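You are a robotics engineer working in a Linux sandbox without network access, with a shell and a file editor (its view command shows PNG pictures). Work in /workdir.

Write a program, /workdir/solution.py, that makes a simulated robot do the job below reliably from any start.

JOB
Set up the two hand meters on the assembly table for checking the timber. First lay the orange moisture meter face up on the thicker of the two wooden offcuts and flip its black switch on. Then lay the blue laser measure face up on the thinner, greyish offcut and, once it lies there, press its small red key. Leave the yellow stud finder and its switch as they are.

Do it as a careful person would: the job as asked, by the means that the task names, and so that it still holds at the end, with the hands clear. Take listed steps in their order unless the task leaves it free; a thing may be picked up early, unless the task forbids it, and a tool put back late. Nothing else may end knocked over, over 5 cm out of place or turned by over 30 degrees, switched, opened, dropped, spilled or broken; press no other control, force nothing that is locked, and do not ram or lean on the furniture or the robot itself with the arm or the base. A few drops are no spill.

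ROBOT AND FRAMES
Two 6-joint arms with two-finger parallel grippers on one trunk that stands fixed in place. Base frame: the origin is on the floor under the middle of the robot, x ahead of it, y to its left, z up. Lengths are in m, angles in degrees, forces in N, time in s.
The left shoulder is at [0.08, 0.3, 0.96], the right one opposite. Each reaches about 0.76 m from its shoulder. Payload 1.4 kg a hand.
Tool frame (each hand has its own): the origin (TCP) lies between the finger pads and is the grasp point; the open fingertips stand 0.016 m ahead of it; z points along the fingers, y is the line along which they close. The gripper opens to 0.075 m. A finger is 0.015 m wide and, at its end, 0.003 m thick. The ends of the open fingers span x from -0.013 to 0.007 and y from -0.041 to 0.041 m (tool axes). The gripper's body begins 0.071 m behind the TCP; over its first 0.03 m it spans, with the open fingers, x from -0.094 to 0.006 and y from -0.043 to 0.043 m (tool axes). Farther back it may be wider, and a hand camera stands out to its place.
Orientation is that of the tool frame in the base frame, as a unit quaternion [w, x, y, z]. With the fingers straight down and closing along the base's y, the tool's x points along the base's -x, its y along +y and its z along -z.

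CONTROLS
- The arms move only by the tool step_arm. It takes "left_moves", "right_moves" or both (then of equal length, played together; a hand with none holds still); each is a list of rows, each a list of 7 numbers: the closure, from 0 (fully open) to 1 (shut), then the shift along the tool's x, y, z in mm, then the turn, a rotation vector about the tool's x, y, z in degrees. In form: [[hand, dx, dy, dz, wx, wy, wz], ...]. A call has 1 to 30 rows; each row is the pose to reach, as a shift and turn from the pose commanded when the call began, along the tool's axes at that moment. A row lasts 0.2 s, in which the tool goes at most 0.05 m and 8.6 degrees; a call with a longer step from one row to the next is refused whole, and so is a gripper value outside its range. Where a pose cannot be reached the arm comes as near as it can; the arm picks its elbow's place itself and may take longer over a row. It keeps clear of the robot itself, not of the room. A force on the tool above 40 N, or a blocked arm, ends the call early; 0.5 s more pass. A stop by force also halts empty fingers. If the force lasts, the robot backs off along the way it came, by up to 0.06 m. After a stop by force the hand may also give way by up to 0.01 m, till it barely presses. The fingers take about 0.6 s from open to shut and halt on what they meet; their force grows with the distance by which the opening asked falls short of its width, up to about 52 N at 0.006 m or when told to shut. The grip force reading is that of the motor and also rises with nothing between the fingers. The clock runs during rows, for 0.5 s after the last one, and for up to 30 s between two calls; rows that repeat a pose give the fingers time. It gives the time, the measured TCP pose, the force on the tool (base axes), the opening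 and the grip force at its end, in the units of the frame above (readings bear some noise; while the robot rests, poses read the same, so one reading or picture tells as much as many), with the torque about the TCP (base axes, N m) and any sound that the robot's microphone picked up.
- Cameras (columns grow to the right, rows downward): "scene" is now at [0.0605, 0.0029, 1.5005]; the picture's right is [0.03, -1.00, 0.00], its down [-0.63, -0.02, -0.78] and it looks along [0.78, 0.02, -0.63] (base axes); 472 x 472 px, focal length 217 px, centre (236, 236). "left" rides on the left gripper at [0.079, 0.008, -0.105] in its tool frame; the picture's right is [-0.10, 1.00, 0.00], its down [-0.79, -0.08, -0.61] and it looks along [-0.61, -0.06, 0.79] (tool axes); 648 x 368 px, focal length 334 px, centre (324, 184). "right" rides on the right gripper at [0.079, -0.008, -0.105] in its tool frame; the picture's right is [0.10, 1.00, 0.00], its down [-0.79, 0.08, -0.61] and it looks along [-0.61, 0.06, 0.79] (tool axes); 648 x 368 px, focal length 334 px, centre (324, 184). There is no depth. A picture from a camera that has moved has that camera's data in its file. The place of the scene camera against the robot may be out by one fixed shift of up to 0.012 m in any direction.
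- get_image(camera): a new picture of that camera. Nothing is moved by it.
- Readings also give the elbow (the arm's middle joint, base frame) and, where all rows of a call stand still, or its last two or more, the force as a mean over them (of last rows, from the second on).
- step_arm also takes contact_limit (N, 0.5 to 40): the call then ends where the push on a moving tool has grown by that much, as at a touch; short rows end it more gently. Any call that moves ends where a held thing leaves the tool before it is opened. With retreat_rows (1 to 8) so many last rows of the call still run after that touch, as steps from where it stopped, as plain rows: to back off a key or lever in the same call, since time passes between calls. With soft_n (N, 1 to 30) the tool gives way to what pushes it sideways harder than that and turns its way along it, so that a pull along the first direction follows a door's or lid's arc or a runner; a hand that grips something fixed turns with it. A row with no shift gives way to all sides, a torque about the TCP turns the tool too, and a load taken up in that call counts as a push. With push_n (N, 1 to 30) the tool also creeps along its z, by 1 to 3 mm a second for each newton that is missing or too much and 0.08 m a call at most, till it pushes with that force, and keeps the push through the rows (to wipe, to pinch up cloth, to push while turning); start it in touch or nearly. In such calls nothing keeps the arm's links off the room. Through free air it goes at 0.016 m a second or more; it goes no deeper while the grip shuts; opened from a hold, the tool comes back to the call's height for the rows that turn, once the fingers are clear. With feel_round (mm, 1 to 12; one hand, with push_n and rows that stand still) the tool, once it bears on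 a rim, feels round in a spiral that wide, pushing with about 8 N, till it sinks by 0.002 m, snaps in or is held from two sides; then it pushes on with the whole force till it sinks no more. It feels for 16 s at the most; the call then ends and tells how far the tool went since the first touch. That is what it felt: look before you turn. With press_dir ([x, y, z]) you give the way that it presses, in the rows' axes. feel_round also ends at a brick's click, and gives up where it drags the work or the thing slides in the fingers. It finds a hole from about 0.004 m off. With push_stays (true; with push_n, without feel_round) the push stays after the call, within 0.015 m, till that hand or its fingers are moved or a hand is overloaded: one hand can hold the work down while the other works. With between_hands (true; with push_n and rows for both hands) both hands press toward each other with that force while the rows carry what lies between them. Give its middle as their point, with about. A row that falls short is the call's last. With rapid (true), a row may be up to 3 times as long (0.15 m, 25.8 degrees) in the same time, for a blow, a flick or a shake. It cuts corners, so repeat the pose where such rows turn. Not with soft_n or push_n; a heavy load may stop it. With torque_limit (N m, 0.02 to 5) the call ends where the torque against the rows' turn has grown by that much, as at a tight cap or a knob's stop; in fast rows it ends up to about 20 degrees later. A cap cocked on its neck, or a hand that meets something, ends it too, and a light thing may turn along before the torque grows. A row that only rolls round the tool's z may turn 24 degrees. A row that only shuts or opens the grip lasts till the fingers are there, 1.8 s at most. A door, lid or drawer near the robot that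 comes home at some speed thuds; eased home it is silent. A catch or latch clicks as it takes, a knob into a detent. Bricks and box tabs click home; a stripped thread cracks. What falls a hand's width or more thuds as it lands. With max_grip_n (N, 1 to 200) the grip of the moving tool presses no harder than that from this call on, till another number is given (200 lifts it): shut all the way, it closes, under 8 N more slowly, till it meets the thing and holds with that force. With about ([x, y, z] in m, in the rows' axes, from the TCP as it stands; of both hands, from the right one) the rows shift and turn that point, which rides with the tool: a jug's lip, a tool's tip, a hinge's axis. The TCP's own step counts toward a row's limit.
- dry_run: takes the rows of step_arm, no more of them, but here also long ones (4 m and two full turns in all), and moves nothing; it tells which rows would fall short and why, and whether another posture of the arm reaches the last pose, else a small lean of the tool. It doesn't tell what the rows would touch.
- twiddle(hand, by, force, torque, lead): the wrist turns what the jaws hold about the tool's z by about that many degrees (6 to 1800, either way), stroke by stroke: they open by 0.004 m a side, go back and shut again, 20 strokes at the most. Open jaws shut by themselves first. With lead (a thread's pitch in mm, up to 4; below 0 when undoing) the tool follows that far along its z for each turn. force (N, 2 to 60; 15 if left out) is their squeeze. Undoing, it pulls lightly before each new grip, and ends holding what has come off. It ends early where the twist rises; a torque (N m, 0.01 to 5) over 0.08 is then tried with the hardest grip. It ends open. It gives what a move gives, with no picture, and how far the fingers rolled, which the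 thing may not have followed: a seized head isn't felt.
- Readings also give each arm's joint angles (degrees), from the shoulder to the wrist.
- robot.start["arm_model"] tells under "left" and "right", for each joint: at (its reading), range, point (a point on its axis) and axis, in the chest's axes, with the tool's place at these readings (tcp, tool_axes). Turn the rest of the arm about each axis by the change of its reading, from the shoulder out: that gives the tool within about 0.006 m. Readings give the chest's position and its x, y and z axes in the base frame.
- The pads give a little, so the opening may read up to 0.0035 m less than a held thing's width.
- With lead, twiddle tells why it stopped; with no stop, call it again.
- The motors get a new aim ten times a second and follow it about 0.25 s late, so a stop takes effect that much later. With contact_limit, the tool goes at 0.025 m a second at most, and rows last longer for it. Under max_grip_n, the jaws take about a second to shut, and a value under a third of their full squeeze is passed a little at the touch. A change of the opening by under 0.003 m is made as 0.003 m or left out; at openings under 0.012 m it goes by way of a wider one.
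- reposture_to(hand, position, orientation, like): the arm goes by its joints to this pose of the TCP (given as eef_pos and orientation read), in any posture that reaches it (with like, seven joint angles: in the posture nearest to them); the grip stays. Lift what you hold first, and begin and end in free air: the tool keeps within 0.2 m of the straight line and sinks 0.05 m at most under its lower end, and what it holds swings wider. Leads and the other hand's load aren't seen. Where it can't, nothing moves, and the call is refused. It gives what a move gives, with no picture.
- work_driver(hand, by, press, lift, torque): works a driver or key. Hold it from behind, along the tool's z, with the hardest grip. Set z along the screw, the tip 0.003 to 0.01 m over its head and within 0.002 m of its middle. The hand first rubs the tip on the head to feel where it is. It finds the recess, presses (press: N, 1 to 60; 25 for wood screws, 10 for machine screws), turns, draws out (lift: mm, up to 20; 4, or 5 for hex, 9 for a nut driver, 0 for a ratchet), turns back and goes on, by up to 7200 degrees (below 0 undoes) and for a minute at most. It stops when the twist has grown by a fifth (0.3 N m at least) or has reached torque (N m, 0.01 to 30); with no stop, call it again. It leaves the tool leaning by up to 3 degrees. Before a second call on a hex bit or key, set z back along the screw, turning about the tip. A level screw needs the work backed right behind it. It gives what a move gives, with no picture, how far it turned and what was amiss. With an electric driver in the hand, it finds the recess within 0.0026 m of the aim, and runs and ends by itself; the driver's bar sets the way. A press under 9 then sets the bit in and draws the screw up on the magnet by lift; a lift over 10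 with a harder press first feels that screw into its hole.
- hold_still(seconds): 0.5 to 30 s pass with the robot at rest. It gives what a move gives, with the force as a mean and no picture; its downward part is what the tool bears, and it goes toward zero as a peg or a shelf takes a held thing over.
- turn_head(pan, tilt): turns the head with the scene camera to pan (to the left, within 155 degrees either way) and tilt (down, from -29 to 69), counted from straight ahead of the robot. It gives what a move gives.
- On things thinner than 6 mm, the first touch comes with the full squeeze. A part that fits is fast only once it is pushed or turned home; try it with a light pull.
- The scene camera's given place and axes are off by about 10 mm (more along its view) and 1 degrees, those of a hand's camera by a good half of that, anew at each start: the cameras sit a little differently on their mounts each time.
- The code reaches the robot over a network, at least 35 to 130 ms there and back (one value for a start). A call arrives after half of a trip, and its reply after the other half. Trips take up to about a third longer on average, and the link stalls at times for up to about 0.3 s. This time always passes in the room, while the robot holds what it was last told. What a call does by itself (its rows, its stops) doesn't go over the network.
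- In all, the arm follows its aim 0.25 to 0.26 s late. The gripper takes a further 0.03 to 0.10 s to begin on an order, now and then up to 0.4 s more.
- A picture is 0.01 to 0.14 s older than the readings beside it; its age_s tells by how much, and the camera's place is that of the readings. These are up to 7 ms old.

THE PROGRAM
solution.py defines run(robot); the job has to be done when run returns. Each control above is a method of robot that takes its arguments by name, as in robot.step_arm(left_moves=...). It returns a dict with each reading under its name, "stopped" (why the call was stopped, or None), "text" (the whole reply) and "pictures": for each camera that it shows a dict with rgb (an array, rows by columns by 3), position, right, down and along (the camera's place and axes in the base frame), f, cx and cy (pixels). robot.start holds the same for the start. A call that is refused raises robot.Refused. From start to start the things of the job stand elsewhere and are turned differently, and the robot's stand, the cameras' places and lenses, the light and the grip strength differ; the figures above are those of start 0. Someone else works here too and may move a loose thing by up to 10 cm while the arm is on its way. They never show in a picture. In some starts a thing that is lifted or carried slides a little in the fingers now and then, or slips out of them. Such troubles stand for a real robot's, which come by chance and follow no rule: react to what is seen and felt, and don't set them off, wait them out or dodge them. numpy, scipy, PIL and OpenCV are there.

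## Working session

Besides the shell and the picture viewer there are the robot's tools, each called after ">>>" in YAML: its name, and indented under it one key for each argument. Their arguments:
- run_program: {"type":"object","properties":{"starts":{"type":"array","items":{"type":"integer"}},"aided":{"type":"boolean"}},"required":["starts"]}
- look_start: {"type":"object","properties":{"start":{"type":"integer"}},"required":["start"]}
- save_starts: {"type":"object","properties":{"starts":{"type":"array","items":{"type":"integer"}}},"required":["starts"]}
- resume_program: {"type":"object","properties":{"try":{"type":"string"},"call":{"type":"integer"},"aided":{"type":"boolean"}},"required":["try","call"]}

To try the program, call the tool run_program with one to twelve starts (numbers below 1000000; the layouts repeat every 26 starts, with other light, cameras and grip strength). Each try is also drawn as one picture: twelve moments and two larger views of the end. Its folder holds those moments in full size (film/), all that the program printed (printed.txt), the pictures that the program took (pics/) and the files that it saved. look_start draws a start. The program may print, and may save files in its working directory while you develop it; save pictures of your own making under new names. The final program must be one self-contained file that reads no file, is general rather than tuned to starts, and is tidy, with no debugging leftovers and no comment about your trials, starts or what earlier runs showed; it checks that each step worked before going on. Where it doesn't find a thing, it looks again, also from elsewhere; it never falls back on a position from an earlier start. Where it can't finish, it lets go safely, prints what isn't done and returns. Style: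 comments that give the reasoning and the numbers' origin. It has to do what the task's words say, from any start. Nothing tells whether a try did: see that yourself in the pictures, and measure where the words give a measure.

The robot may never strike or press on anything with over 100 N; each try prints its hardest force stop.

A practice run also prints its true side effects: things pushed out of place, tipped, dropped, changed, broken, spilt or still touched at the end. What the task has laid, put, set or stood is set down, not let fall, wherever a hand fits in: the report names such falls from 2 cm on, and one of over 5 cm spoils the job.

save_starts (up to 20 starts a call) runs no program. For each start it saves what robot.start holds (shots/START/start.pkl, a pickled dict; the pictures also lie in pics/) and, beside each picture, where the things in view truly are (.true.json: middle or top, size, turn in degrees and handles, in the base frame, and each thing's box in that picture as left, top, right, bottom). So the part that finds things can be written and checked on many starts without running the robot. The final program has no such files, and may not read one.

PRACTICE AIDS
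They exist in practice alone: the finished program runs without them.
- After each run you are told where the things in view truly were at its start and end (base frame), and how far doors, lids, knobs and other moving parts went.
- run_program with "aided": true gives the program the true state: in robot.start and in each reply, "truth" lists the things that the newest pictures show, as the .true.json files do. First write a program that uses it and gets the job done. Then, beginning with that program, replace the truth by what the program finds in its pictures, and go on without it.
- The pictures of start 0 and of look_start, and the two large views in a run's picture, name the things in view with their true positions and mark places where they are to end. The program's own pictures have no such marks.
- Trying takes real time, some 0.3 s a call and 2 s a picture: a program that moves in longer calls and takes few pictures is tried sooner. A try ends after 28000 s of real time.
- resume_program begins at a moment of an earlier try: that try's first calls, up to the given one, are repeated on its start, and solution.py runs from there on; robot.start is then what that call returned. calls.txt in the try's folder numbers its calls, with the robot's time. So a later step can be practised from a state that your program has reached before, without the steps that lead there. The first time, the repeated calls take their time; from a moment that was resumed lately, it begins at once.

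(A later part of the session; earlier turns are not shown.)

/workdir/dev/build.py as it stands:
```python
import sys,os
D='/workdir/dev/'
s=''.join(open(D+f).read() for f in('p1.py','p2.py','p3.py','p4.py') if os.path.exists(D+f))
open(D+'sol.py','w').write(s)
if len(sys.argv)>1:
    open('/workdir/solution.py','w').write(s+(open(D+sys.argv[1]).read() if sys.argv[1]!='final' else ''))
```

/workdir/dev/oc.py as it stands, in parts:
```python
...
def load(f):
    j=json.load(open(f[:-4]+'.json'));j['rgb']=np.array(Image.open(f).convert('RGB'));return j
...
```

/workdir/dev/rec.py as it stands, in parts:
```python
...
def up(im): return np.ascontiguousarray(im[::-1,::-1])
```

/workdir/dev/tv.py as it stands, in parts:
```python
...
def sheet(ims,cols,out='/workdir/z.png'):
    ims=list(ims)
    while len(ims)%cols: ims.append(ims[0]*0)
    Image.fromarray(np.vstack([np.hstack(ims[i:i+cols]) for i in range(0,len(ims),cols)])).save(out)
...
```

>>> run_program:
  starts: [286,287,288,289,290,291,292,293,294,295,296,297]

```text
start 286: the program ran to its end; ended at 228 s after 102 calls; force stops 0; side effects: none; picture: runs/044_start286/film.png
truly, at the start (base frame, m): moisture meter middle [0.597, -0.01, 0.914], turned 62.0 degrees; stud offcut middle [0.58, -0.127, 0.919], turned 0.0 degrees; laser measure middle [0.551, 0.094, 0.914], turned 99.0 degrees; floor plank offcut middle [0.538, 0.264, 0.91], turned 176.0 degrees; stud finder middle [0.71, 0.063, 0.915], turned 0.0 degrees; smoke detector middle [0.61, -0.277, 0.918], turned -90.0 degrees; smoke detector battery cover middle [0.634, -0.277, 0.939], turned to -0.0 degrees (shut 0.0, open 110.0); wire nut middle [0.536, -0.287, 0.687], turned -73.0 degrees; wire nut middle [0.537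, -0.325, 0.687], turned -104.0 degrees; wire nut middle [0.534, -0.251, 0.687], turned -81.0 degrees; nine volt battery middle [0.571, -0.481, 0.908], turned -70.0 degrees; wire nut middle [0.534, -0.219, 0.687], turned -90.0 degrees; dry cell middle [0.557, -0.166, 0.681], turned -89.0 degrees; batteries drawer middle [0.654, -0.2, 0.7], slid to 0.0 (shut 0.0, open 0.34); dry cell middle [0.558, -0.023, 0.681], turned -86.0 degrees; dust cloth middle [0.624, 0.549, 0.902], its own corners [[0.494, 0.666, 0.901], [0.505, 0.427, 0.902], [0.747, 0.437, 0.901], [0.735, 0.672, 0.901]], 100% lying open
truly, at the end (base frame, m): moisture meter middle [0.548, -0.131, 0.952], turned 80.0 degrees; stud offcut middle [0.58, -0.127, 0.919], turned 0.0 degrees; laser measure middle [0.536, 0.263, 0.934], turned 87.0 degrees; floor plank offcut middle [0.538, 0.264, 0.91], turned 176.0 degrees; laser measure m button middle [0.548, 0.263, 0.952], slid to -0.0 (shut 0.0, open 0.004); stud finder middle [0.71, 0.063, 0.915], turned 0.0 degrees; nine volt battery middle [0.571, -0.481, 0.908], turned -70.0 degrees; dust cloth middle [0.624, 0.549, 0.902], its own corners [[0.494, 0.666, 0.901], [0.505, 0.427, 0.902], [0.747, 0.437, 0.901], [0.735, 0.672, 0.901]], 100% lying open; smoke detector middle [0.61, -0.277, 0.918], turned -90.0 degrees; smoke detector battery cover middle [0.634, -0.277, 0.939], turned to -0.0 degrees (shut 0.0, open 110.0)
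truly, parts that move: smoke detector battery cover turns from 0 (shut) to 110 (open) degrees: -0 at the start, -0 to -0 on the way, -0 at the end; batteries drawer slides from 0 (shut) to 340 (open) mm: 0 at the start, 0 to 0 on the way, 0 at the end; moisture meter switch turns from 0 (shut) to 50 (open) degrees: -0 at the start, -0 to 50 on the way, 50 at the end; laser measure m button slides from 0 (shut) to 4 (open) mm: -0 at the start, -0 to 4 on the way, -0 at the end; stud finder switch turns from 0 (shut) to 50 (open) degrees: -0 at the start, -0 to -0 on the way, -0 at the end; bulb test board switch turns from 0 (shut) to 50 (open) degrees: -0 at the start, -0 to -0 on the way, -0 at the end; smoke detector test button slides from 0 (shut) to 4 (open) mm: -0 at the start, -0 to -0 on the way, -0 at the end; tag printer print button slides from 0 (shut) to 4 (open) mm: -0 at the start, -0 to -0 on the way, -0 at the end
Setback: the moisture meter is not where it was seen before.
Setback: the moisture meter is not where it was seen before.

start 287: the program ran to its end; ended at 216 s after 97 calls; force stops 0; side effects: none; picture: runs/044_start287/film.png
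truly, at the start (base frame, m): moisture meter middle [0.54, 0.014, 0.914], turned -133.0 degrees; stud offcut middle [0.556, -0.125, 0.919], turned 172.0 degrees; laser measure middle [0.511, 0.13, 0.914], turned -90.0 degrees; floor plank offcut middle [0.502, 0.354, 0.91], turned -91.0 degrees; stud finder middle [0.662, 0.089, 0.915], turned -175.0 degrees; smoke detector test button middle [0.529, -0.27, 0.94], slid to -0.0 (shut 0.0, open 0.004); smoke detector middle [0.561, -0.27, 0.918], turned -90.0 degrees; smoke detector battery cover middle [0.585, -0.27, 0.939], turned to -0.0 degrees (shut 0.0, open 110.0); dry cell middle [0.557, -0.116, 0.681], turned -89.0 degrees; batteries drawer middle [0.654, -0.15, 0.7], slid to 0.0 (shut 0.0, open 0.34); dry cell middle [0.558, -0.043, 0.681], turned -87.0 degrees; dry cell middle [0.558, 0.027, 0.681], turned -86.0 degrees; dust cloth middle [0.624, 0.599, 0.902], its own corners [[0.494, 0.716, 0.901], [0.505, 0.477, 0.902], [0.747, 0.487, 0.901], [0.735, 0.722, 0.901]], 100% lying open; work gloves middle [0.723, -0.551, 0.913], turned -2.0 degrees
truly, at the end (base frame, m): moisture meter middle [0.545, -0.135, 0.952], turned -111.0 degrees; stud offcut middle [0.556, -0.125, 0.919], turned 172.0 degrees; laser measure middle [0.501, 0.359, 0.934], turned -11.0 degrees; floor plank offcut middle [0.502, 0.354, 0.91], turned -91.0 degrees; laser measure m button middle [0.498, 0.347, 0.952], slid to -0.0 (shut 0.0, open 0.004); stud finder middle [0.662, 0.089, 0.915], turned -175.0 degrees; nine volt battery middle [0.571, -0.431, 0.908], turned -70.0 degrees; smoke detector middle [0.561, -0.27, 0.918], turned -90.0 degrees; smoke detector battery cover middle [0.585, -0.27, 0.939], turned to -0.0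 degrees (shut 0.0, open 110.0); dust cloth middle [0.624, 0.599, 0.902], its own corners [[0.494, 0.716, 0.901], [0.505, 0.477, 0.902], [0.747, 0.487, 0.901], [0.735, 0.722, 0.901]], 100% lying open
truly, parts that move: smoke detector test button slides from 0 (shut) to 4 (open) mm: -0 at the start, -0 to -0 on the way, -0 at the end; smoke detector battery cover turns from 0 (shut) to 110 (open) degrees: -0 at the start, -0 to -0 on the way, -0 at the end; batteries drawer slides from 0 (shut) to 340 (open) mm: 0 at the start, 0 to 0 on the way, 0 at the end; moisture meter switch turns from 0 (shut) to 50 (open) degrees: -0 at the start, -0 to 50 on the way, 50 at the end; laser measure m button slides from 0 (shut) to 4 (open) mm: -0 at the start, -0 to 4 on the way, -0 at the end; stud finder switch turns from 0 (shut) to 50 (open) degrees: -0 at the start, -0 to -0 on the way, -0 at the end; bulb test board switch turns from 0 (shut) to 50 (open) degrees: -0 at the start, -0 to -0 on the way, -0 at the end; tag printer print button slides from 0 (shut) to 4 (open) mm: -0 at the start, -0 to -0 on the way, -0 at the end
Setback: the moisture meter has been moved.

start 288: the program ran to its end; ended at 208 s after 94 calls; force stops 0; side effects: none; picture: runs/044_start288/film.png
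truly, at the start (base frame, m): moisture meter middle [0.56, -0.005, 0.914], turned 108.0 degrees; stud offcut middle [0.563, -0.136, 0.919], turned 8.0 degrees; laser measure middle [0.603, 0.151, 0.914], turned -102.0 degrees; floor plank offcut middle [0.658, 0.305, 0.91], turned 160.0 degrees; stud finder middle [0.723, 0.022, 0.915], turned -3.0 degrees; smoke detector middle [0.61, -0.29, 0.918], turned -90.0 degrees; smoke detector battery cover middle [0.634, -0.29, 0.939], turned to -0.0 degrees (shut 0.0, open 110.0); dry cell middle [0.558, -0.093, 0.681], turned -87.0 degrees; batteries drawer middle [0.654, -0.2, 0.7], slid to 0.0 (shut 0.0, open 0.34); dust cloth middle [0.624, 0.549, 0.902], its own corners [[0.494, 0.666, 0.901], [0.505, 0.427, 0.902], [0.747, 0.437, 0.901], [0.735, 0.672, 0.901]], 100% lying open; dry cell middle [0.558, -0.023, 0.681], turned -86.0 degrees; work gloves middle [0.723, -0.601, 0.913], turned -2.0 degrees
truly, at the end (base frame, m): moisture meter middle [0.556, -0.134, 0.952], turned 99.0 degrees; stud offcut middle [0.563, -0.136, 0.919], turned 8.0 degrees; laser measure middle [0.647, 0.309, 0.934], turned -109.0 degrees; floor plank offcut middle [0.658, 0.305, 0.91], turned 160.0 degrees; laser measure m button middle [0.635, 0.313, 0.952], slid to -0.0 (shut 0.0, open 0.004); stud finder middle [0.723, 0.022, 0.915], turned -3.0 degrees; nine volt battery middle [0.571, -0.481, 0.908], turned -70.0 degrees; dust cloth middle [0.624, 0.549, 0.902], its own corners [[0.494, 0.666, 0.901], [0.505, 0.427, 0.902], [0.747, 0.437, 0.901], [0.735, 0.672, 0.901]], 100% lying open; smoke detector middle [0.61, -0.29, 0.918], turned -90.0 degrees; smoke detector battery cover middle [0.634, -0.29, 0.939], turned to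 -0.0 degrees (shut 0.0, open 110.0)
truly, parts that move: smoke detector battery cover turns from 0 (shut) to 110 (open) degrees: -0 at the start, -0 to -0 on the way, -0 at the end; batteries drawer slides from 0 (shut) to 340 (open) mm: 0 at the start, 0 to 0 on the way, 0 at the end; moisture meter switch turns from 0 (shut) to 50 (open) degrees: -0 at the start, -0 to 50 on the way, 50 at the end; laser measure m button slides from 0 (shut) to 4 (open) mm: -0 at the start, -0 to 4 on the way, -0 at the end; stud finder switch turns from 0 (shut) to 50 (open) degrees: -0 at the start, -0 to -0 on the way, -0 at the end; bulb test board switch turns from 0 (shut) to 50 (open) degrees: -0 at the start, -0 to -0 on the way, -0 at the end; smoke detector test button slides from 0 (shut) to 4 (open) mm: -0 at the start, -0 to -0 on the way, -0 at the end; tag printer cover turns from 0 (shut) to 90 (open) degrees: -0 at the start, -0 to -0 on the way, -0 at the end
Setback: the laser measure has been moved.

start 289: the program ran to its end; ended at 180 s after 81 calls; force stops 0; side effects: none; picture: runs/044_start289/film.png
truly, at the start (base frame, m): moisture meter middle [0.498, -0.005, 0.914], turned 89.0 degrees; stud offcut middle [0.548, -0.118, 0.919], turned 178.0 degrees; laser measure middle [0.541, 0.144, 0.914], turned -25.0 degrees; floor plank offcut middle [0.602, 0.287, 0.91], turned -167.0 degrees; stud finder middle [0.684, 0.113, 0.915], turned -147.0 degrees; smoke detector middle [0.568, -0.27, 0.918], turned -90.0 degrees; smoke detector battery cover middle [0.592, -0.27, 0.939], turned to -0.0 degrees (shut 0.0, open 110.0); nine volt battery middle [0.571, -0.431, 0.908], turned -70.0 degrees; wire nut middle [0.537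, -0.275, 0.687], turned -104.0 degrees; wire nut middle [0.536, -0.237, 0.687], turned -73.0 degrees; dry cell middle [0.557, -0.116, 0.681], turned -89.0 degrees; batteries drawer middle [0.654, -0.15, 0.7], slid to 0.0 (shut 0.0, open 0.34); dry cell middle [0.558, -0.043, 0.681], turned -87.0 degrees; dust cloth middle [0.624, 0.599, 0.902], its own corners [[0.494, 0.716, 0.901], [0.505, 0.477, 0.902], [0.747, 0.487, 0.901], [0.735, 0.722, 0.901]], 100% lying open; dry cell middle [0.558, 0.027, 0.681], turned -86.0 degrees; work gloves middle [0.723, -0.551, 0.913], turned -2.0 degrees
truly, at the end (base frame, m): moisture meter middle [0.517, -0.09, 0.952], turned 80.0 degrees; stud offcut middle [0.548, -0.118, 0.919], turned 178.0 degrees; laser measure middle [0.61, 0.287, 0.934], turned -75.0 degrees; floor plank offcut middle [0.602, 0.287, 0.91], turned -167.0 degrees; laser measure m button middle [0.599, 0.284, 0.952], slid to -0.0 (shut 0.0, open 0.004); stud finder middle [0.684, 0.113, 0.915], turned -147.0 degrees; nine volt battery middle [0.571, -0.431, 0.908], turned -70.0 degrees; smoke detector middle [0.568, -0.27, 0.918], turned -90.0 degrees; smoke detector battery cover middle [0.592, -0.27, 0.939], turned to -0.0 degrees (shut 0.0, open 110.0); dust cloth middle [0.624, 0.599, 0.902], its own corners [[0.494, 0.716, 0.901], [0.505, 0.477, 0.902], [0.747, 0.487, 0.901], [0.735, 0.722, 0.901]], 100% lying open
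truly, parts that move: smoke detector battery cover turns from 0 (shut) to 110 (open) degrees: -0 at the start, -0 to -0 on the way, -0 at the end; batteries drawer slides from 0 (shut) to 340 (open) mm: 0 at the start, 0 to 0 on the way, 0 at the end; moisture meter switch turns from 0 (shut) to 50 (open) degrees: -0 at the start, -0 to 50 on the way, 50 at the end; laser measure m button slides from 0 (shut) to 4 (open) mm: -0 at the start, -0 to 4 on the way, -0 at the end; stud finder switch turns from 0 (shut) to 50 (open) degrees: -0 at the start, -0 to -0 on the way, -0 at the end; bulb test board switch turns from 0 (shut) to 50 (open) degrees: -0 at the start, -0 to -0 on the way, -0 at the end; smoke detector test button slides from 0 (shut) to 4 (open) mm: -0 at the start, -0 to -0 on the way, -0 at the end; tag printer print button slides from 0 (shut) to 4 (open) mm: -0 at the start, -0 to -0 on the way, -0 at the end
Setback: stopped in row 8 (right hand): the held thing left the tool; the commanded pose is now the measured one.

start 290: the program ran to its end; ended at 219 s after 101 calls; force stops 0; side effects: none; picture: runs/044_start290/film.png
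truly, at the start (base frame, m): moisture meter middle [0.539, -0.04, 0.914], turned 171.0 degrees; stud offcut middle [0.53, -0.17, 0.919], turned 0.0 degrees; moisture meter switch middle [0.544, -0.008, 0.939], turned to -0.0 degrees (shut 0.0, open 50.0); laser measure middle [0.501, 0.118, 0.914], turned -107.0 degrees; floor plank offcut middle [0.602, 0.255, 0.91], turned 7.0 degrees; stud finder middle [0.682, -0.025, 0.915], turned -152.0 degrees; smoke detector middle [0.56, -0.32, 0.918], turned -90.0 degrees; smoke detector battery cover middle [0.584, -0.32, 0.939], turned to -0.0 degrees (shut 0.0, open 110.0); nine volt battery middle [0.571, -0.481, 0.908], turned -70.0 degrees; dry cell middle [0.557, -0.166, 0.681], turned -89.0 degrees; batteries drawer middle [0.654, -0.2, 0.7], slid to 0.0 (shut 0.0, open 0.34); dry cell middle [0.558, -0.093, 0.681], turned -87.0 degrees; dust cloth middle [0.624, 0.549, 0.902], its own corners [[0.494, 0.666, 0.901], [0.505, 0.427, 0.902], [0.747, 0.437, 0.901], [0.735, 0.672, 0.901]], 100% lying open; dry cell middle [0.558, -0.023, 0.681], turned -86.0 degrees; work gloves middle [0.723, -0.601, 0.913], turned -2.0 degrees
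truly, at the end (base frame, m): moisture meter middle [0.575, -0.156, 0.952], turned 89.0 degrees; stud offcut middle [0.53, -0.17, 0.919], turned 0.0 degrees; moisture meter switch middle [0.597, -0.156, 0.977], turned to 50.0 degrees (shut 0.0, open 50.0); laser measure middle [0.602, 0.254, 0.934], turned -83.0 degrees; floor plank offcut middle [0.602, 0.255, 0.91], turned 7.0 degrees; laser measure m button middle [0.59, 0.253, 0.952], slid to -0.0 (shut 0.0, open 0.004); stud finder middle [0.682, -0.025, 0.915], turned -152.0 degrees; smoke detector test button middle [0.528, -0.32, 0.94], slid to -0.0 (shut 0.0, open 0.004); nine volt battery middle [0.571, -0.481, 0.908], turned -70.0 degrees; smoke detector middle [0.56, -0.32, 0.918], turned -90.0 degrees; smoke detector battery cover middle [0.584, -0.32, 0.939], turned to -0.0 degrees (shut 0.0, open 110.0); dust cloth middle [0.624, 0.549, 0.902], its own corners [[0.494, 0.666, 0.901], [0.505, 0.427, 0.902], [0.747, 0.437, 0.901], [0.735, 0.672, 0.901]], 100% lying open
truly, parts that move: moisture meter switch turns from 0 (shut) to 50 (open) degrees: -0 at the start, -0 to 50 on the way, 50 at the end; smoke detector battery cover turns from 0 (shut) to 110 (open) degrees: -0 at the start, -0 to -0 on the way, -0 at the end; batteries drawer slides from 0 (shut) to 340 (open) mm: 0 at the start, 0 to 0 on the way, 0 at the end; smoke detector test button slides from 0 (shut) to 4 (open) mm: -0 at the start, -0 to -0 on the way, -0 at the end; laser measure m button slides from 0 (shut) to 4 (open) mm: -0 at the start, -0 to 4 on the way, -0 at the end; stud finder switch turns from 0 (shut) to 50 (open) degrees: -0 at the start, -0 to -0 on the way, -0 at the end; bulb test board switch turns from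 0 (shut) to 50 (open) degrees: -0 at the start, -0 to -0 on the way, -0 at the end; tag printer print button slides from 0 (shut) to 4 (open) mm: -0 at the start, -0 to -0 on the way, -0 at the end
Setback: the fingers did not get the switch.

start 291: the program ran to its end; ended at 183 s after 84 calls; force stops 0; side effects: none; picture: runs/044_start291/film.png
truly, at the start (base frame, m): moisture meter middle [0.627, -0.153, 0.914], turned 76.0 degrees; stud offcut middle [0.574, -0.275, 0.919], turned 172.0 degrees; laser measure middle [0.523, -0.04, 0.914], turned -68.0 degrees; floor plank offcut middle [0.508, 0.136, 0.91], turned -72.0 degrees; stud finder middle [0.745, -0.165, 0.915], turned -3.0 degrees; dust cloth middle [0.624, 0.449, 0.902], its own corners [[0.494, 0.566, 0.901], [0.505, 0.327, 0.902], [0.747, 0.337, 0.901], [0.735, 0.572, 0.901]], 100% lying open; smoke detector test button middle [0.578, -0.472, 0.94], slid to -0.0 (shut 0.0, open 0.004); smoke detector middle [0.61, -0.472, 0.918], turned -90.0 degrees; smoke detector battery cover middle [0.634, -0.472, 0.939], turned to -0.0 degrees (shut 0.0, open 110.0); nine volt battery middle [0.571, -0.581, 0.908], turned -70.0 degrees; batteries drawer middle [0.654, -0.3, 0.7], slid to 0.0 (shut 0.0, open 0.34); magnetic catch middle [0.572, 0.594, 0.68], turned -96.0 degrees
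truly, at the end (base frame, m): moisture meter middle [0.571, -0.275, 0.952], turned 84.0 degrees; stud offcut middle [0.574, -0.275, 0.919], turned 172.0 degrees; moisture meter switch middle [0.592, -0.277, 0.977], turned to 50.0 degrees (shut 0.0, open 50.0); laser measure middle [0.526, 0.122, 0.934], turned -159.0 degrees; floor plank offcut middle [0.508, 0.136, 0.91], turned -72.0 degrees; laser measure m button middle [0.522, 0.133, 0.952], slid to -0.0 (shut 0.0, open 0.004); stud finder middle [0.745, -0.165, 0.915], turned -3.0 degrees; smoke detector test button middle [0.578, -0.472, 0.94], slid to -0.0 (shut 0.0, open 0.004); nine volt battery middle [0.571, -0.581, 0.908], turned -70.0 degrees; smoke detector middle [0.61, -0.472, 0.918], turned -90.0 degrees; dust cloth middle [0.624, 0.449, 0.902], its own corners [[0.494, 0.566, 0.901], [0.505, 0.327, 0.902], [0.747, 0.337, 0.901], [0.735, 0.572, 0.901]], 100% lying open; smoke detector battery cover middle [0.634, -0.472, 0.939], turned to -0.0 degrees (shut 0.0, open 110.0)
truly, parts that move: smoke detector test button slides from 0 (shut) to 4 (open) mm: -0 at the start, -0 to -0 on the way, -0 at the end; smoke detector battery cover turns from 0 (shut) to 110 (open) degrees: -0 at the start, -0 to -0 on the way, -0 at the end; batteries drawer slides from 0 (shut) to 340 (open) mm: 0 at the start, 0 to 0 on the way, 0 at the end; moisture meter switch turns from 0 (shut) to 50 (open) degrees: -0 at the start, -0 to 50 on the way, 50 at the end; laser measure m button slides from 0 (shut) to 4 (open) mm: -0 at the start, -0 to 4 on the way, -0 at the end; stud finder switch turns from 0 (shut) to 50 (open) degrees: -0 at the start, -0 to -0 on the way, -0 at the end; bulb test board switch turns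 from 0 (shut) to 50 (open) degrees: -0 at the start, -0 to -0 on the way, -0 at the end; tag printer print button slides from 0 (shut) to 4 (open) mm: -0 at the start, -0 to -0 on the way, -0 at the end

start 292: the program ran to its end; ended at 285 s after 124 calls; force stops 0; side effects: none; picture: runs/044_start292/film.png
truly, at the start (base frame, m): moisture meter middle [0.518, -0.066, 0.914], turned 78.0 degrees; stud offcut middle [0.59, -0.193, 0.919], turned 2.0 degrees; moisture meter switch middle [0.55, -0.072, 0.939], turned to -0.0 degrees (shut 0.0, open 50.0); laser measure middle [0.536, 0.066, 0.914], turned -111.0 degrees; floor plank offcut middle [0.587, 0.292, 0.91], turned 127.0 degrees; stud finder middle [0.725, -0.055, 0.915], turned -43.0 degrees; smoke detector test button middle [0.578, -0.373, 0.94], slid to -0.0 (shut 0.0, open 0.004); smoke detector middle [0.61, -0.373, 0.918], turned -90.0 degrees; nine volt battery middle [0.571, -0.481, 0.908], turned -70.0 degrees; dust cloth middle [0.624, 0.549, 0.902], its own corners [[0.494, 0.666, 0.901], [0.505, 0.427, 0.902], [0.747, 0.437, 0.901], [0.735, 0.672, 0.901]], 100% lying open; smoke detector battery cover middle [0.634, -0.373, 0.939], turned to -0.0 degrees (shut 0.0, open 110.0); dry cell middle [0.557, -0.166, 0.681], turned -89.0 degrees; dry cell middle [0.558, -0.093, 0.681], turned -87.0 degrees; batteries drawer middle [0.654, -0.2, 0.7], slid to 0.0 (shut 0.0, open 0.34)
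truly, at the end (base frame, m): moisture meter middle [0.583, -0.187, 0.952], turned 91.0 degrees; stud offcut middle [0.59, -0.193, 0.919], turned 2.0 degrees; laser measure middle [0.589, 0.288, 0.934], turned -144.0 degrees; floor plank offcut middle [0.587, 0.292, 0.91], turned 127.0 degrees; laser measure m button middle [0.582, 0.298, 0.952], slid to -0.0 (shut 0.0, open 0.004); stud finder middle [0.725, -0.055, 0.915], turned -43.0 degrees; nine volt battery middle [0.571, -0.481, 0.908], turned -70.0 degrees; smoke detector test button middle [0.578, -0.373, 0.94], slid to -0.0 (shut 0.0, open 0.004); smoke detector middle [0.61, -0.373, 0.918], turned -90.0 degrees; dust cloth middle [0.624, 0.549, 0.902], its own corners [[0.494, 0.666, 0.901], [0.505, 0.427, 0.902], [0.747, 0.437, 0.901], [0.735, 0.672, 0.901]], 100% lying open; smoke detector battery cover middle [0.634, -0.373, 0.939], turned to -0.0 degrees (shut 0.0, open 110.0)
truly, parts that move: moisture meter switch turns from 0 (shut) to 50 (open) degrees: -0 at the start, -0 to 50 on the way, 50 at the end; smoke detector test button slides from 0 (shut) to 4 (open) mm: -0 at the start, -0 to -0 on the way, -0 at the end; smoke detector battery cover turns from 0 (shut) to 110 (open) degrees: -0 at the start, -0 to -0 on the way, -0 at the end; batteries drawer slides from 0 (shut) to 340 (open) mm: 0 at the start, 0 to 0 on the way, 0 at the end; laser measure m button slides from 0 (shut) to 4 (open) mm: -0 at the start, -0 to 4 on the way, -0 at the end; stud finder switch turns from 0 (shut) to 50 (open) degrees: -0 at the start, -0 to -0 on the way, -0 at the end; bulb test board switch turns from 0 (shut) to 50 (open) degrees: -0 at the start, -0 to -0 on the way, -0 at the end; tag printer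 cover turns from 0 (shut) to 90 (open) degrees: -0 at the start, -0 to -0 on the way, -0 at the end
Setback: the moisture meter has been moved.
Setback: stopped in row 4 (left hand): the held thing left the tool; the commanded pose is now the measured one.
Setback: stopped in row 4 (left hand): the held thing left the tool; the commanded pose is now the measured one.

start 293: the program ran to its end; ended at 271 s after 129 calls; force stops 0; side effects: none; picture: runs/044_start293/film.png
truly, at the start (base frame, m): moisture meter middle [0.561, 0.084, 0.914], turned -93.0 degrees; stud offcut middle [0.673, -0.054, 0.919], turned 165.0 degrees; laser measure middle [0.5, 0.189, 0.914], turned -133.0 degrees; floor plank offcut middle [0.675, 0.353, 0.91], turned -167.0 degrees; stud finder middle [0.698, 0.149, 0.915], turned 4.0 degrees; smoke detector middle [0.61, -0.231, 0.918], turned -90.0 degrees; wire nut middle [0.536, -0.287, 0.687], turned -73.0 degrees; wire nut middle [0.537, -0.325, 0.687], turned -104.0 degrees; nine volt battery middle [0.571, -0.481, 0.908], turned -70.0 degrees; smoke detector battery cover middle [0.634, -0.231, 0.939], turned to -0.0 degrees (shut 0.0, open 110.0); dry cell middle [0.557, -0.166, 0.681], turned -89.0 degrees; batteries drawer middle [0.654, -0.2, 0.7], slid to 0.0 (shut 0.0, open 0.34); dry cell middle [0.558, -0.093, 0.681], turned -87.0 degrees; dust cloth middle [0.624, 0.549, 0.902], its own corners [[0.494, 0.666, 0.901], [0.505, 0.427, 0.902], [0.747, 0.437, 0.901], [0.735, 0.672, 0.901]], 100% lying open; dry cell middle [0.558, -0.023, 0.681], turned -86.0 degrees; work gloves middle [0.723, -0.601, 0.913], turned -2.0 degrees
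truly, at the end (base frame, m): moisture meter middle [0.648, -0.038, 0.952], turned -96.0 degrees; stud offcut middle [0.673, -0.054, 0.919], turned 165.0 degrees; moisture meter switch middle [0.626, -0.035, 0.977], turned to 50.0 degrees (shut 0.0, open 50.0); laser measure middle [0.667, 0.353, 0.934], turned -77.0 degrees; floor plank offcut middle [0.675, 0.353, 0.91], turned -167.0 degrees; laser measure m button middle [0.655, 0.351, 0.952], slid to -0.0 (shut 0.0, open 0.004); stud finder middle [0.698, 0.149, 0.915], turned 4.0 degrees; nine volt battery middle [0.571, -0.481, 0.908], turned -70.0 degrees; dust cloth middle [0.624, 0.549, 0.902], its own corners [[0.494, 0.666, 0.901], [0.505, 0.427, 0.902], [0.747, 0.437, 0.901], [0.735, 0.672, 0.901]], 100% lying open; smoke detector middle [0.61, -0.231, 0.918], turned -90.0 degrees
truly, parts that move: smoke detector battery cover turns from 0 (shut) to 110 (open) degrees: -0 at the start, -0 to -0 on the way, -0 at the end; batteries drawer slides from 0 (shut) to 340 (open) mm: 0 at the start, 0 to 0 on the way, 0 at the end; moisture meter switch turns from 0 (shut) to 50 (open) degrees: -0 at the start, -0 to 50 on the way, 50 at the end; laser measure m button slides from 0 (shut) to 4 (open) mm: -0 at the start, -0 to 4 on the way, -0 at the end; stud finder switch turns from 0 (shut) to 50 (open) degrees: -0 at the start, -0 to -0 on the way, -0 at the end; bulb test board switch turns from 0 (shut) to 50 (open) degrees: -0 at the start, -0 to -0 on the way, -0 at the end; smoke detector test button slides from 0 (shut) to 4 (open) mm: -0 at the start, -0 to -0 on the way, -0 at the end; tag printer print button slides from 0 (shut) to 4 (open) mm: -0 at the start, -0 to -0 on the way, -0 at the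 end
Setback: stopped in row 4 (left hand): the held thing left the tool; the commanded pose is now the measured one.

start 294: the program ran to its end; ended at 241 s after 112 calls; force stops 0; side effects: none; picture: runs/044_start294/film.png
truly, at the start (base frame, m): moisture meter middle [0.554, -0.025, 0.914], turned 129.0 degrees; stud offcut middle [0.554, -0.17, 0.919], turned 0.0 degrees; laser measure middle [0.592, 0.101, 0.914], turned -74.0 degrees; floor plank offcut middle [0.614, 0.24, 0.91], turned 2.0 degrees; stud finder middle [0.725, -0.011, 0.915], turned -166.0 degrees; smoke detector middle [0.584, -0.32, 0.918], turned -90.0 degrees; smoke detector battery cover middle [0.608, -0.32, 0.939], turned to -0.0 degrees (shut 0.0, open 110.0); dry cell middle [0.557, -0.166, 0.681], turned -89.0 degrees; batteries drawer middle [0.654, -0.2, 0.7], slid to 0.0 (shut 0.0, open 0.34); dry cell middle [0.558, -0.093, 0.681], turned -87.0 degrees; dust cloth middle [0.624, 0.549, 0.902], its own corners [[0.494, 0.666, 0.901], [0.505, 0.427, 0.902], [0.747, 0.437, 0.901], [0.735, 0.672, 0.901]], 100% lying open; dry cell middle [0.558, -0.023, 0.681], turned -86.0 degrees; work gloves middle [0.723, -0.601, 0.913], turned -2.0 degrees
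truly, at the end (base frame, m): moisture meter middle [0.551, -0.166, 0.952], turned 90.0 degrees; stud offcut middle [0.554, -0.17, 0.919], turned 0.0 degrees; moisture meter switch middle [0.572, -0.166, 0.977], turned to 50.0 degrees (shut 0.0, open 50.0); laser measure middle [0.614, 0.239, 0.934], turned -87.0 degrees; floor plank offcut middle [0.614, 0.24, 0.91], turned 2.0 degrees; laser measure m button middle [0.602, 0.239, 0.952], slid to -0.0 (shut 0.0, open 0.004); stud finder middle [0.725, -0.011, 0.915], turned -166.0 degrees; nine volt battery middle [0.571, -0.481, 0.908], turned -70.0 degrees; smoke detector middle [0.584, -0.32, 0.918], turned -90.0 degrees; smoke detector battery cover middle [0.608, -0.32, 0.939], turned to -0.0 degrees (shut 0.0, open 110.0); dust cloth middle [0.624, 0.549, 0.902], its own corners [[0.494, 0.666, 0.901], [0.505, 0.427, 0.902], [0.747, 0.437, 0.901], [0.735, 0.672, 0.901]], 100% lying open
truly, parts that move: smoke detector battery cover turns from 0 (shut) to 110 (open) degrees: -0 at the start, -0 to -0 on the way, -0 at the end; batteries drawer slides from 0 (shut) to 340 (open) mm: 0 at the start, 0 to 0 on the way, 0 at the end; moisture meter switch turns from 0 (shut) to 50 (open) degrees: -0 at the start, -0 to 50 on the way, 50 at the end; laser measure m button slides from 0 (shut) to 4 (open) mm: -0 at the start, -0 to 4 on the way, -0 at the end; stud finder switch turns from 0 (shut) to 50 (open) degrees: -0 at the start, -0 to -0 on the way, -0 at the end; bulb test board switch turns from 0 (shut) to 50 (open) degrees: -0 at the start, -0 to -0 on the way, -0 at the end; tag printer print button slides from 0 (shut) to 4 (open) mm: -0 at the start, -0 to -0 on the way, -0 at the end
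Setback: stopped in row 5 (right hand): the held thing left the tool; the commanded pose is now the measured one.

start 295: the program ran to its end; ended at 192 s after 89 calls; force stops 0; side effects: none; picture: runs/044_start295/film.png
truly, at the start (base frame, m): moisture meter middle [0.578, -0.063, 0.914], turned -81.0 degrees; stud offcut middle [0.639, -0.192, 0.919], turned -3.0 degrees; laser measure middle [0.594, 0.036, 0.914], turned 90.0 degrees; floor plank offcut middle [0.687, 0.179, 0.91], turned 155.0 degrees; stud finder middle [0.763, -0.049, 0.915], turned -14.0 degrees; smoke detector middle [0.66, -0.357, 0.918], turned -90.0 degrees; dust cloth middle [0.674, 0.399, 0.902], its own corners [[0.544, 0.516, 0.901], [0.555, 0.277, 0.902], [0.797, 0.287, 0.901], [0.785, 0.522, 0.901]], 100% lying open; smoke detector battery cover middle [0.684, -0.357, 0.939], turned to -0.0 degrees (shut 0.0, open 110.0); dry cell middle [0.639, -0.172, 0.681], turned -90.0 degrees; batteries drawer middle [0.704, -0.35, 0.7], slid to 0.0 (shut 0.0, open 0.34); magnetic catch middle [0.622, 0.544, 0.68], turned -96.0 degrees; magnetic catch middle [0.659, 0.545, 0.68], turned -90.0 degrees; wood dowel middle [0.63, 0.616, 0.68], turned -92.0 degrees
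truly, at the end (base frame, m): moisture meter middle [0.657, -0.192, 0.952], turned -89.0 degrees; stud offcut middle [0.639, -0.192, 0.919], turned -3.0 degrees; laser measure middle [0.674, 0.19, 0.934], turned 69.0 degrees; floor plank offcut middle [0.687, 0.179, 0.91], turned 155.0 degrees; laser measure m button middle [0.685, 0.185, 0.952], slid to -0.0 (shut 0.0, open 0.004); stud finder middle [0.763, -0.049, 0.915], turned -14.0 degrees; smoke detector test button middle [0.628, -0.357, 0.94], slid to -0.0 (shut 0.0, open 0.004); nine volt battery middle [0.621, -0.631, 0.908], turned -70.0 degrees; smoke detector middle [0.66, -0.357, 0.918], turned -90.0 degrees
truly, parts that move: smoke detector battery cover turns from 0 (shut) to 110 (open) degrees: -0 at the start, -0 to -0 on the way, -0 at the end; batteries drawer slides from 0 (shut) to 340 (open) mm: 0 at the start, 0 to 0 on the way, 0 at the end; moisture meter switch turns from 0 (shut) to 50 (open) degrees: -0 at the start, -0 to 50 on the way, 49.6 at the end; laser measure m button slides from 0 (shut) to 4 (open) mm: -0 at the start, -0 to 4 on the way, -0 at the end; bulb test board switch turns from 0 (shut) to 50 (open) degrees: -0 at the start, -0 to -0 on the way, -0 at the end; stud finder switch turns from 0 (shut) to 50 (open) degrees: -0 at the start, -0 to -0 on the way, -0 at the end; smoke detector test button slides from 0 (shut) to 4 (open) mm: -0 at the start, -0 to -0 on the way, -0 at the end; tag printer print button slides from 0 (shut) to 4 (open) mm: -0 at the start, -0 to -0 on the way, -0 at the end

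start 296: the program ran to its end; ended at 212 s after 103 calls; force stops 0; side effects: none; picture: runs/044_start296/film.png
truly, at the start (base frame, m): moisture meter middle [0.617, 0.05, 0.914], turned -90.0 degrees; stud offcut middle [0.617, -0.05, 0.919], turned -177.0 degrees; laser measure middle [0.614, 0.147, 0.914], turned -120.0 degrees; floor plank offcut middle [0.654, 0.31, 0.91], turned -4.0 degrees; stud finder middle [0.757, 0.129, 0.915], turned -21.0 degrees; smoke detector test button middle [0.628, -0.23, 0.94], slid to -0.0 (shut 0.0, open 0.004); smoke detector middle [0.66, -0.23, 0.918], turned -90.0 degrees; smoke detector battery cover middle [0.684, -0.23, 0.939], turned to -0.0 degrees (shut 0.0, open 110.0); batteries drawer middle [0.704, -0.15, 0.7], slid to 0.0 (shut 0.0, open 0.34); dust cloth middle [0.674, 0.599, 0.902], its own corners [[0.544, 0.716, 0.901], [0.555, 0.477, 0.902], [0.797, 0.487, 0.901], [0.785, 0.722, 0.901]], 100% lying open; dry cell middle [0.639, 0.028, 0.681], turned -90.0 degrees; work gloves middle [0.773, -0.551, 0.913], turned -2.0 degrees
truly, at the end (base frame, m): moisture meter middle [0.608, -0.058, 0.952], turned -98.0 degrees; stud offcut middle [0.617, -0.05, 0.919], turned -177.0 degrees; moisture meter switch middle [0.586, -0.054, 0.977], turned to 49.9 degrees (shut 0.0, open 50.0); laser measure middle [0.649, 0.308, 0.934], turned -94.0 degrees; floor plank offcut middle [0.654, 0.31, 0.91], turned -4.0 degrees; laser measure m button middle [0.637, 0.309, 0.952], slid to -0.0 (shut 0.0, open 0.004); stud finder middle [0.757, 0.129, 0.915], turned -21.0 degrees; nine volt battery middle [0.621, -0.431, 0.908], turned -70.0 degrees
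truly, parts that move: smoke detector test button slides from 0 (shut) to 4 (open) mm: -0 at the start, -0 to -0 on the way, -0 at the end; smoke detector battery cover turns from 0 (shut) to 110 (open) degrees: -0 at the start, -0 to -0 on the way, -0 at the end; batteries drawer slides from 0 (shut) to 340 (open) mm: 0 at the start, 0 to 0 on the way, 0 at the end; moisture meter switch turns from 0 (shut) to 50 (open) degrees: -0 at the start, -0 to 50 on the way, 49.9 at the end; laser measure m button slides from 0 (shut) to 4 (open) mm: -0 at the start, -0 to 4 on the way, -0 at the end; stud finder switch turns from 0 (shut) to 50 (open) degrees: -0 at the start, -0 to -0 on the way, -0 at the end; bulb test board switch turns from 0 (shut) to 50 (open) degrees: -0 at the start, -0 to -0 on the way, -0 at the end; tag printer print button slides from 0 (shut) to 4 (open) mm: -0 at the start, -0 to -0 on the way, -0 at the end

start 297: the program ran to its end; ended at 196 s after 93 calls; force stops 0; side effects: none; picture: runs/044_start297/film.png
truly, at the start (base frame, m): moisture meter middle [0.541, 0.025, 0.914], turned -102.0 degrees; stud offcut middle [0.567, -0.117, 0.919], turned -170.0 degrees; laser measure middle [0.563, 0.159, 0.914], turned 80.0 degrees; floor plank offcut middle [0.642, 0.325, 0.91], turned 179.0 degrees; stud finder middle [0.699, 0.116, 0.915], turned -151.0 degrees; smoke detector middle [0.61, -0.288, 0.918], turned -90.0 degrees; smoke detector battery cover middle [0.634, -0.288, 0.939], turned to -0.0 degrees (shut 0.0, open 110.0); nine volt battery middle [0.571, -0.481, 0.908], turned -70.0 degrees; dry cell middle [0.557, -0.166, 0.681], turned -89.0 degrees; batteries drawer middle [0.654, -0.2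, 0.7], slid to 0.0 (shut 0.0, open 0.34); dry cell middle [0.558, -0.093, 0.681], turned -87.0 degrees; dust cloth middle [0.624, 0.549, 0.902], its own corners [[0.494, 0.666, 0.901], [0.505, 0.427, 0.902], [0.747, 0.437, 0.901], [0.735, 0.672, 0.901]], 100% lying open; dry cell middle [0.558, -0.023, 0.681], turned -86.0 degrees; work gloves middle [0.723, -0.601, 0.913], turned -2.0 degrees
truly, at the end (base frame, m): moisture meter middle [0.576, -0.112, 0.952], turned -81.0 degrees; stud offcut middle [0.567, -0.117, 0.919], turned -170.0 degrees; laser measure middle [0.646, 0.326, 0.934], turned 91.0 degrees; floor plank offcut middle [0.642, 0.325, 0.91], turned 179.0 degrees; laser measure m button middle [0.658, 0.326, 0.952], slid to -0.0 (shut 0.0, open 0.004); stud finder middle [0.699, 0.116, 0.915], turned -151.0 degrees; nine volt battery middle [0.571, -0.481, 0.908], turned -70.0 degrees; dust cloth middle [0.624, 0.549, 0.902], its own corners [[0.494, 0.666, 0.901], [0.505, 0.427, 0.902], [0.747, 0.437, 0.901], [0.735, 0.672, 0.901]], 100% lying open; smoke detector middle [0.61, -0.288, 0.918], turned -90.0 degrees; smoke detector battery cover middle [0.634, -0.288, 0.939], turned to -0.0 degrees (shut 0.0, open 110.0)
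truly, parts that move: smoke detector battery cover turns from 0 (shut) to 110 (open) degrees: -0 at the start, -0 to -0 on the way, -0 at the end; batteries drawer slides from 0 (shut) to 340 (open) mm: 0 at the start, 0 to 0 on the way, 0 at the end; moisture meter switch turns from 0 (shut) to 50 (open) degrees: -0 at the start, -0 to 50 on the way, 50 at the end; laser measure m button slides from 0 (shut) to 4 (open) mm: -0 at the start, -0 to 4 on the way, -0 at the end; stud finder switch turns from 0 (shut) to 50 (open) degrees: -0 at the start, -0 to -0 on the way, -0 at the end; bulb test board switch turns from 0 (shut) to 50 (open) degrees: -0 at the start, -0 to -0 on the way, -0 at the end; smoke detector test button slides from 0 (shut) to 4 (open) mm: -0 at the start, -0 to -0 on the way, -0 at the end; tag printer cover turns from 0 (shut) to 90 (open) degrees: -0 at the start, -0 to -0 on the way, -0 at the end
```

```bash
cd /workdir/dev && for n in 286 289 290; do ls ../runs/044_start$n/pics | grep png | sed 's/.png//' | tr '\n' ' '; echo; done; cat > t76.py <<'E'
from oc import *
ims=[]
for n,ks in((286,range(1,7)),(289,[3,4,5]),(290,range(7,13))):
    F=sorted(glob.glob('/workdir/runs/044_start%d/pics/*.png'%n))[2:]
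    for k in ks:
        f=F[k];im=load(f)['rgb']
        im=cv2.resize(im[175:325,115:379],(427,243),interpolation=cv2.INTER_CUBIC) if 'scene' in f else cv2.resize(up(im),(427,243),interpolation=cv2.INTER_AREA)
        cv2.putText(im,'%d %s'%(n,f.split('/')[-1][:-4]),(5,18),0,.5,(255,0,0),2);ims.append(im)
sheet(ims,3)
E
python3 t76.py
```

```text
000_left 000_right 000_scene 007_scene 010_left 013_left 019_left 032_scene 035_right 038_right 043_scene 046_right 049_right 054_scene 057_right 059_right 062_right 081_right 086_scene 089_left 091_left 097_left 109_scene 111_left 114_left 116_left 123_left 128_scene 
000_left 000_right 000_scene 007_scene 010_right 013_right 026_scene 029_right 032_right 052_right 057_scene 060_left 063_left 069_left 081_scene 083_left 086_left 088_left 091_left 098_left 102_scene 
000_left 000_right 000_scene 007_scene 010_right 013_right 020_right 031_scene 034_right 037_right 047_scene 050_right 053_right 080_right 085_scene 088_left 090_left 096_left 108_scene 110_left 113_left 115_left 122_left 126_scene 
```

View /workdir/z.png

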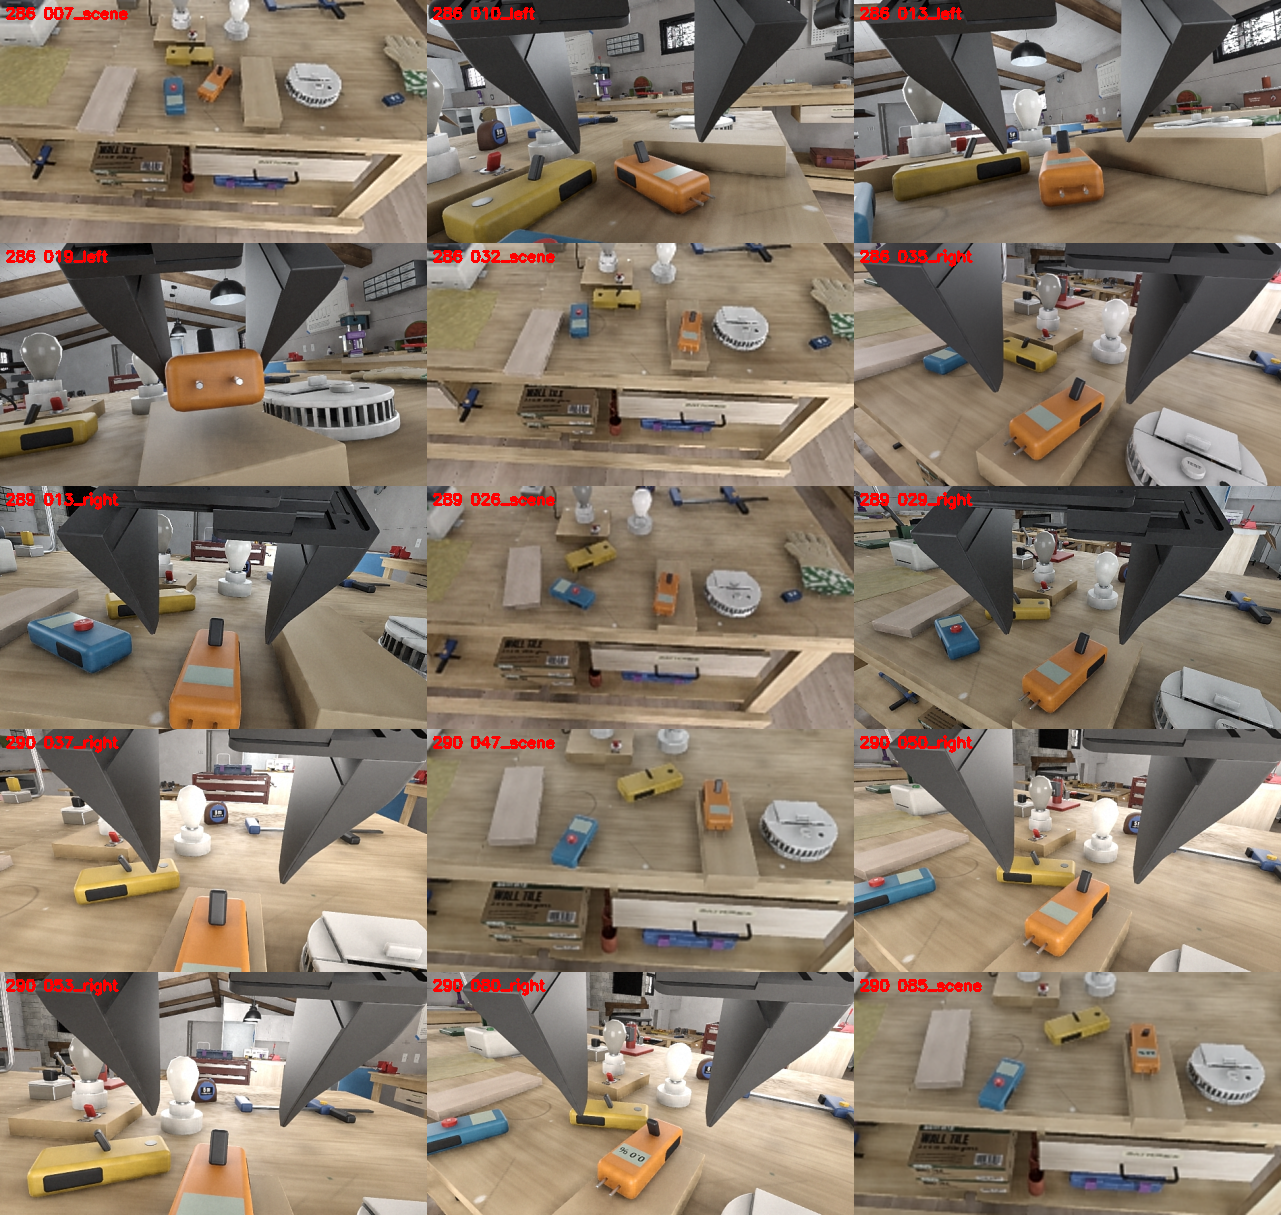

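```bash
cd /workdir/dev && cat > t77.py <<'E'
from oc import *
ims=[]
for f in sys.argv[2:]:
    im=load('/workdir/runs/%s/pics/%s.png'%(sys.argv[1],f))['rgb']
    im=cv2.resize(im[175:325,115:379],(427,243),interpolation=cv2.INTER_CUBIC) if 'scene' in f else cv2.resize(up(im),(427,243),interpolation=cv2.INTER_AREA)
    cv2.putText(im,f,(5,18),0,.5,(255,0,0),2);ims.append(im)
sheet(ims,3)
E
python3 t77.py 044_start286 038_right 046_right 049_right 057_right 059_right 062_right; python3 build.py dbg.py; cat ../runs/044_start286/calls.txt | sed -n 25,34p
```

```text
25 56.6 s get_image
26 64.1 s step_arm
27 64.2 s get_image
28 70.0 s step_arm
29 70.1 s get_image
30 74.1 s step_arm
31 77.5 s step_arm
32 78.6 s turn_head
33 78.7 s get_image
34 86.1 s step_arm
```

View /workdir/z.png

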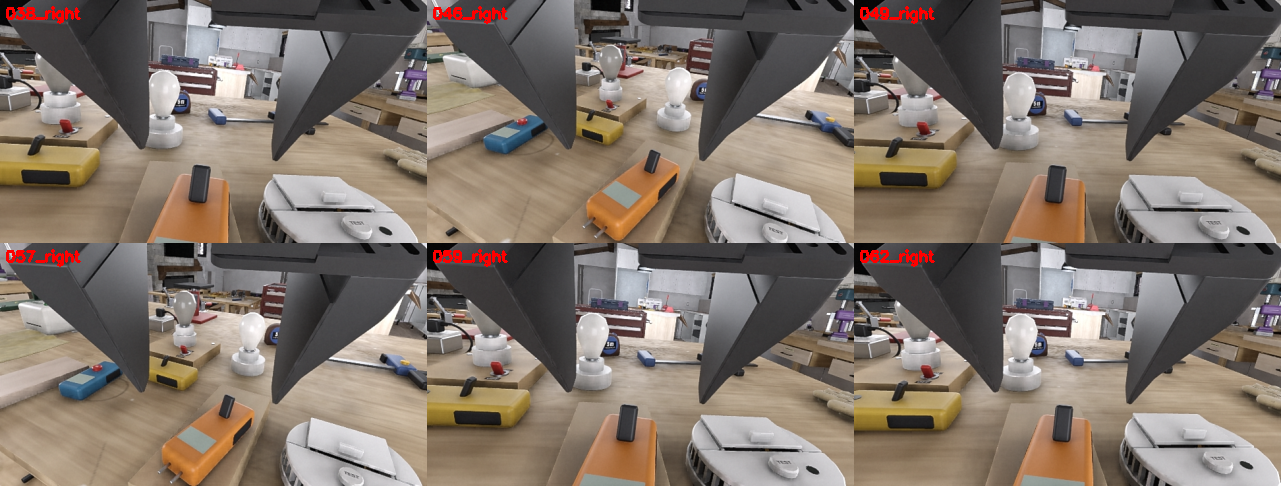

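```bash
cd /workdir/runs && for d in 0[2-4]*; do [ -f $d/log.txt ] && awk '/>> /{w=$2; first=1} /fit #/&&first{print w, $6; first=0}' $d/log.txt; done > /tmp/seen.txt; for w in work_lever pick press_key; do echo -n "$w: "; grep "^$w" /tmp/seen.txt | awk '{print $2}' | sort -n | head -14 | tr '\n' ' '; echo " n=$(grep -c ^$w /tmp/seen.txt)"; done; echo -n "all fits: "; grep -h "fit #" 0[2-4]*/log.txt | awk '$4>0.33{print $6}' | sort -n | head -25 | tr '\n' ' '; echo; echo -n "key last look: "; for d in 0[2-4]*; do [ -f $d/log.txt ] && awk '/go<press_key/&&!p{p=1;on=1} on&&/fit #/{print $6; on=0}' $d/log.txt; done | sort -n | head -12 | tr '\n' ' '
```

```text
work_lever: 0.38 0.39 0.42 0.46 0.47 0.47 0.48 0.49 0.50 0.50 0.51 0.52 0.53 0.54  n=74
pick: 0.67 0.71 0.73 0.73 0.77 0.77 0.79 0.80 0.80 0.81 0.81 0.81 0.82 0.82  n=234
press_key: 0.51 0.53 0.62 0.65 0.66 0.69 0.69 0.71 0.71 0.72 0.73 0.73 0.73 0.74  n=73
all fits: 0.09 0.09 0.11 0.11 0.13 0.14 0.18 0.18 0.25 0.28 0.29 0.31 0.34 0.35 0.36 0.36 0.36 0.36 0.37 0.37 0.37 0.37 0.37 0.38 0.39 
key last look: 0.48 0.49 0.54 0.59 0.61 0.65 0.65 0.65 0.65 0.65 0.65 0.65 
```

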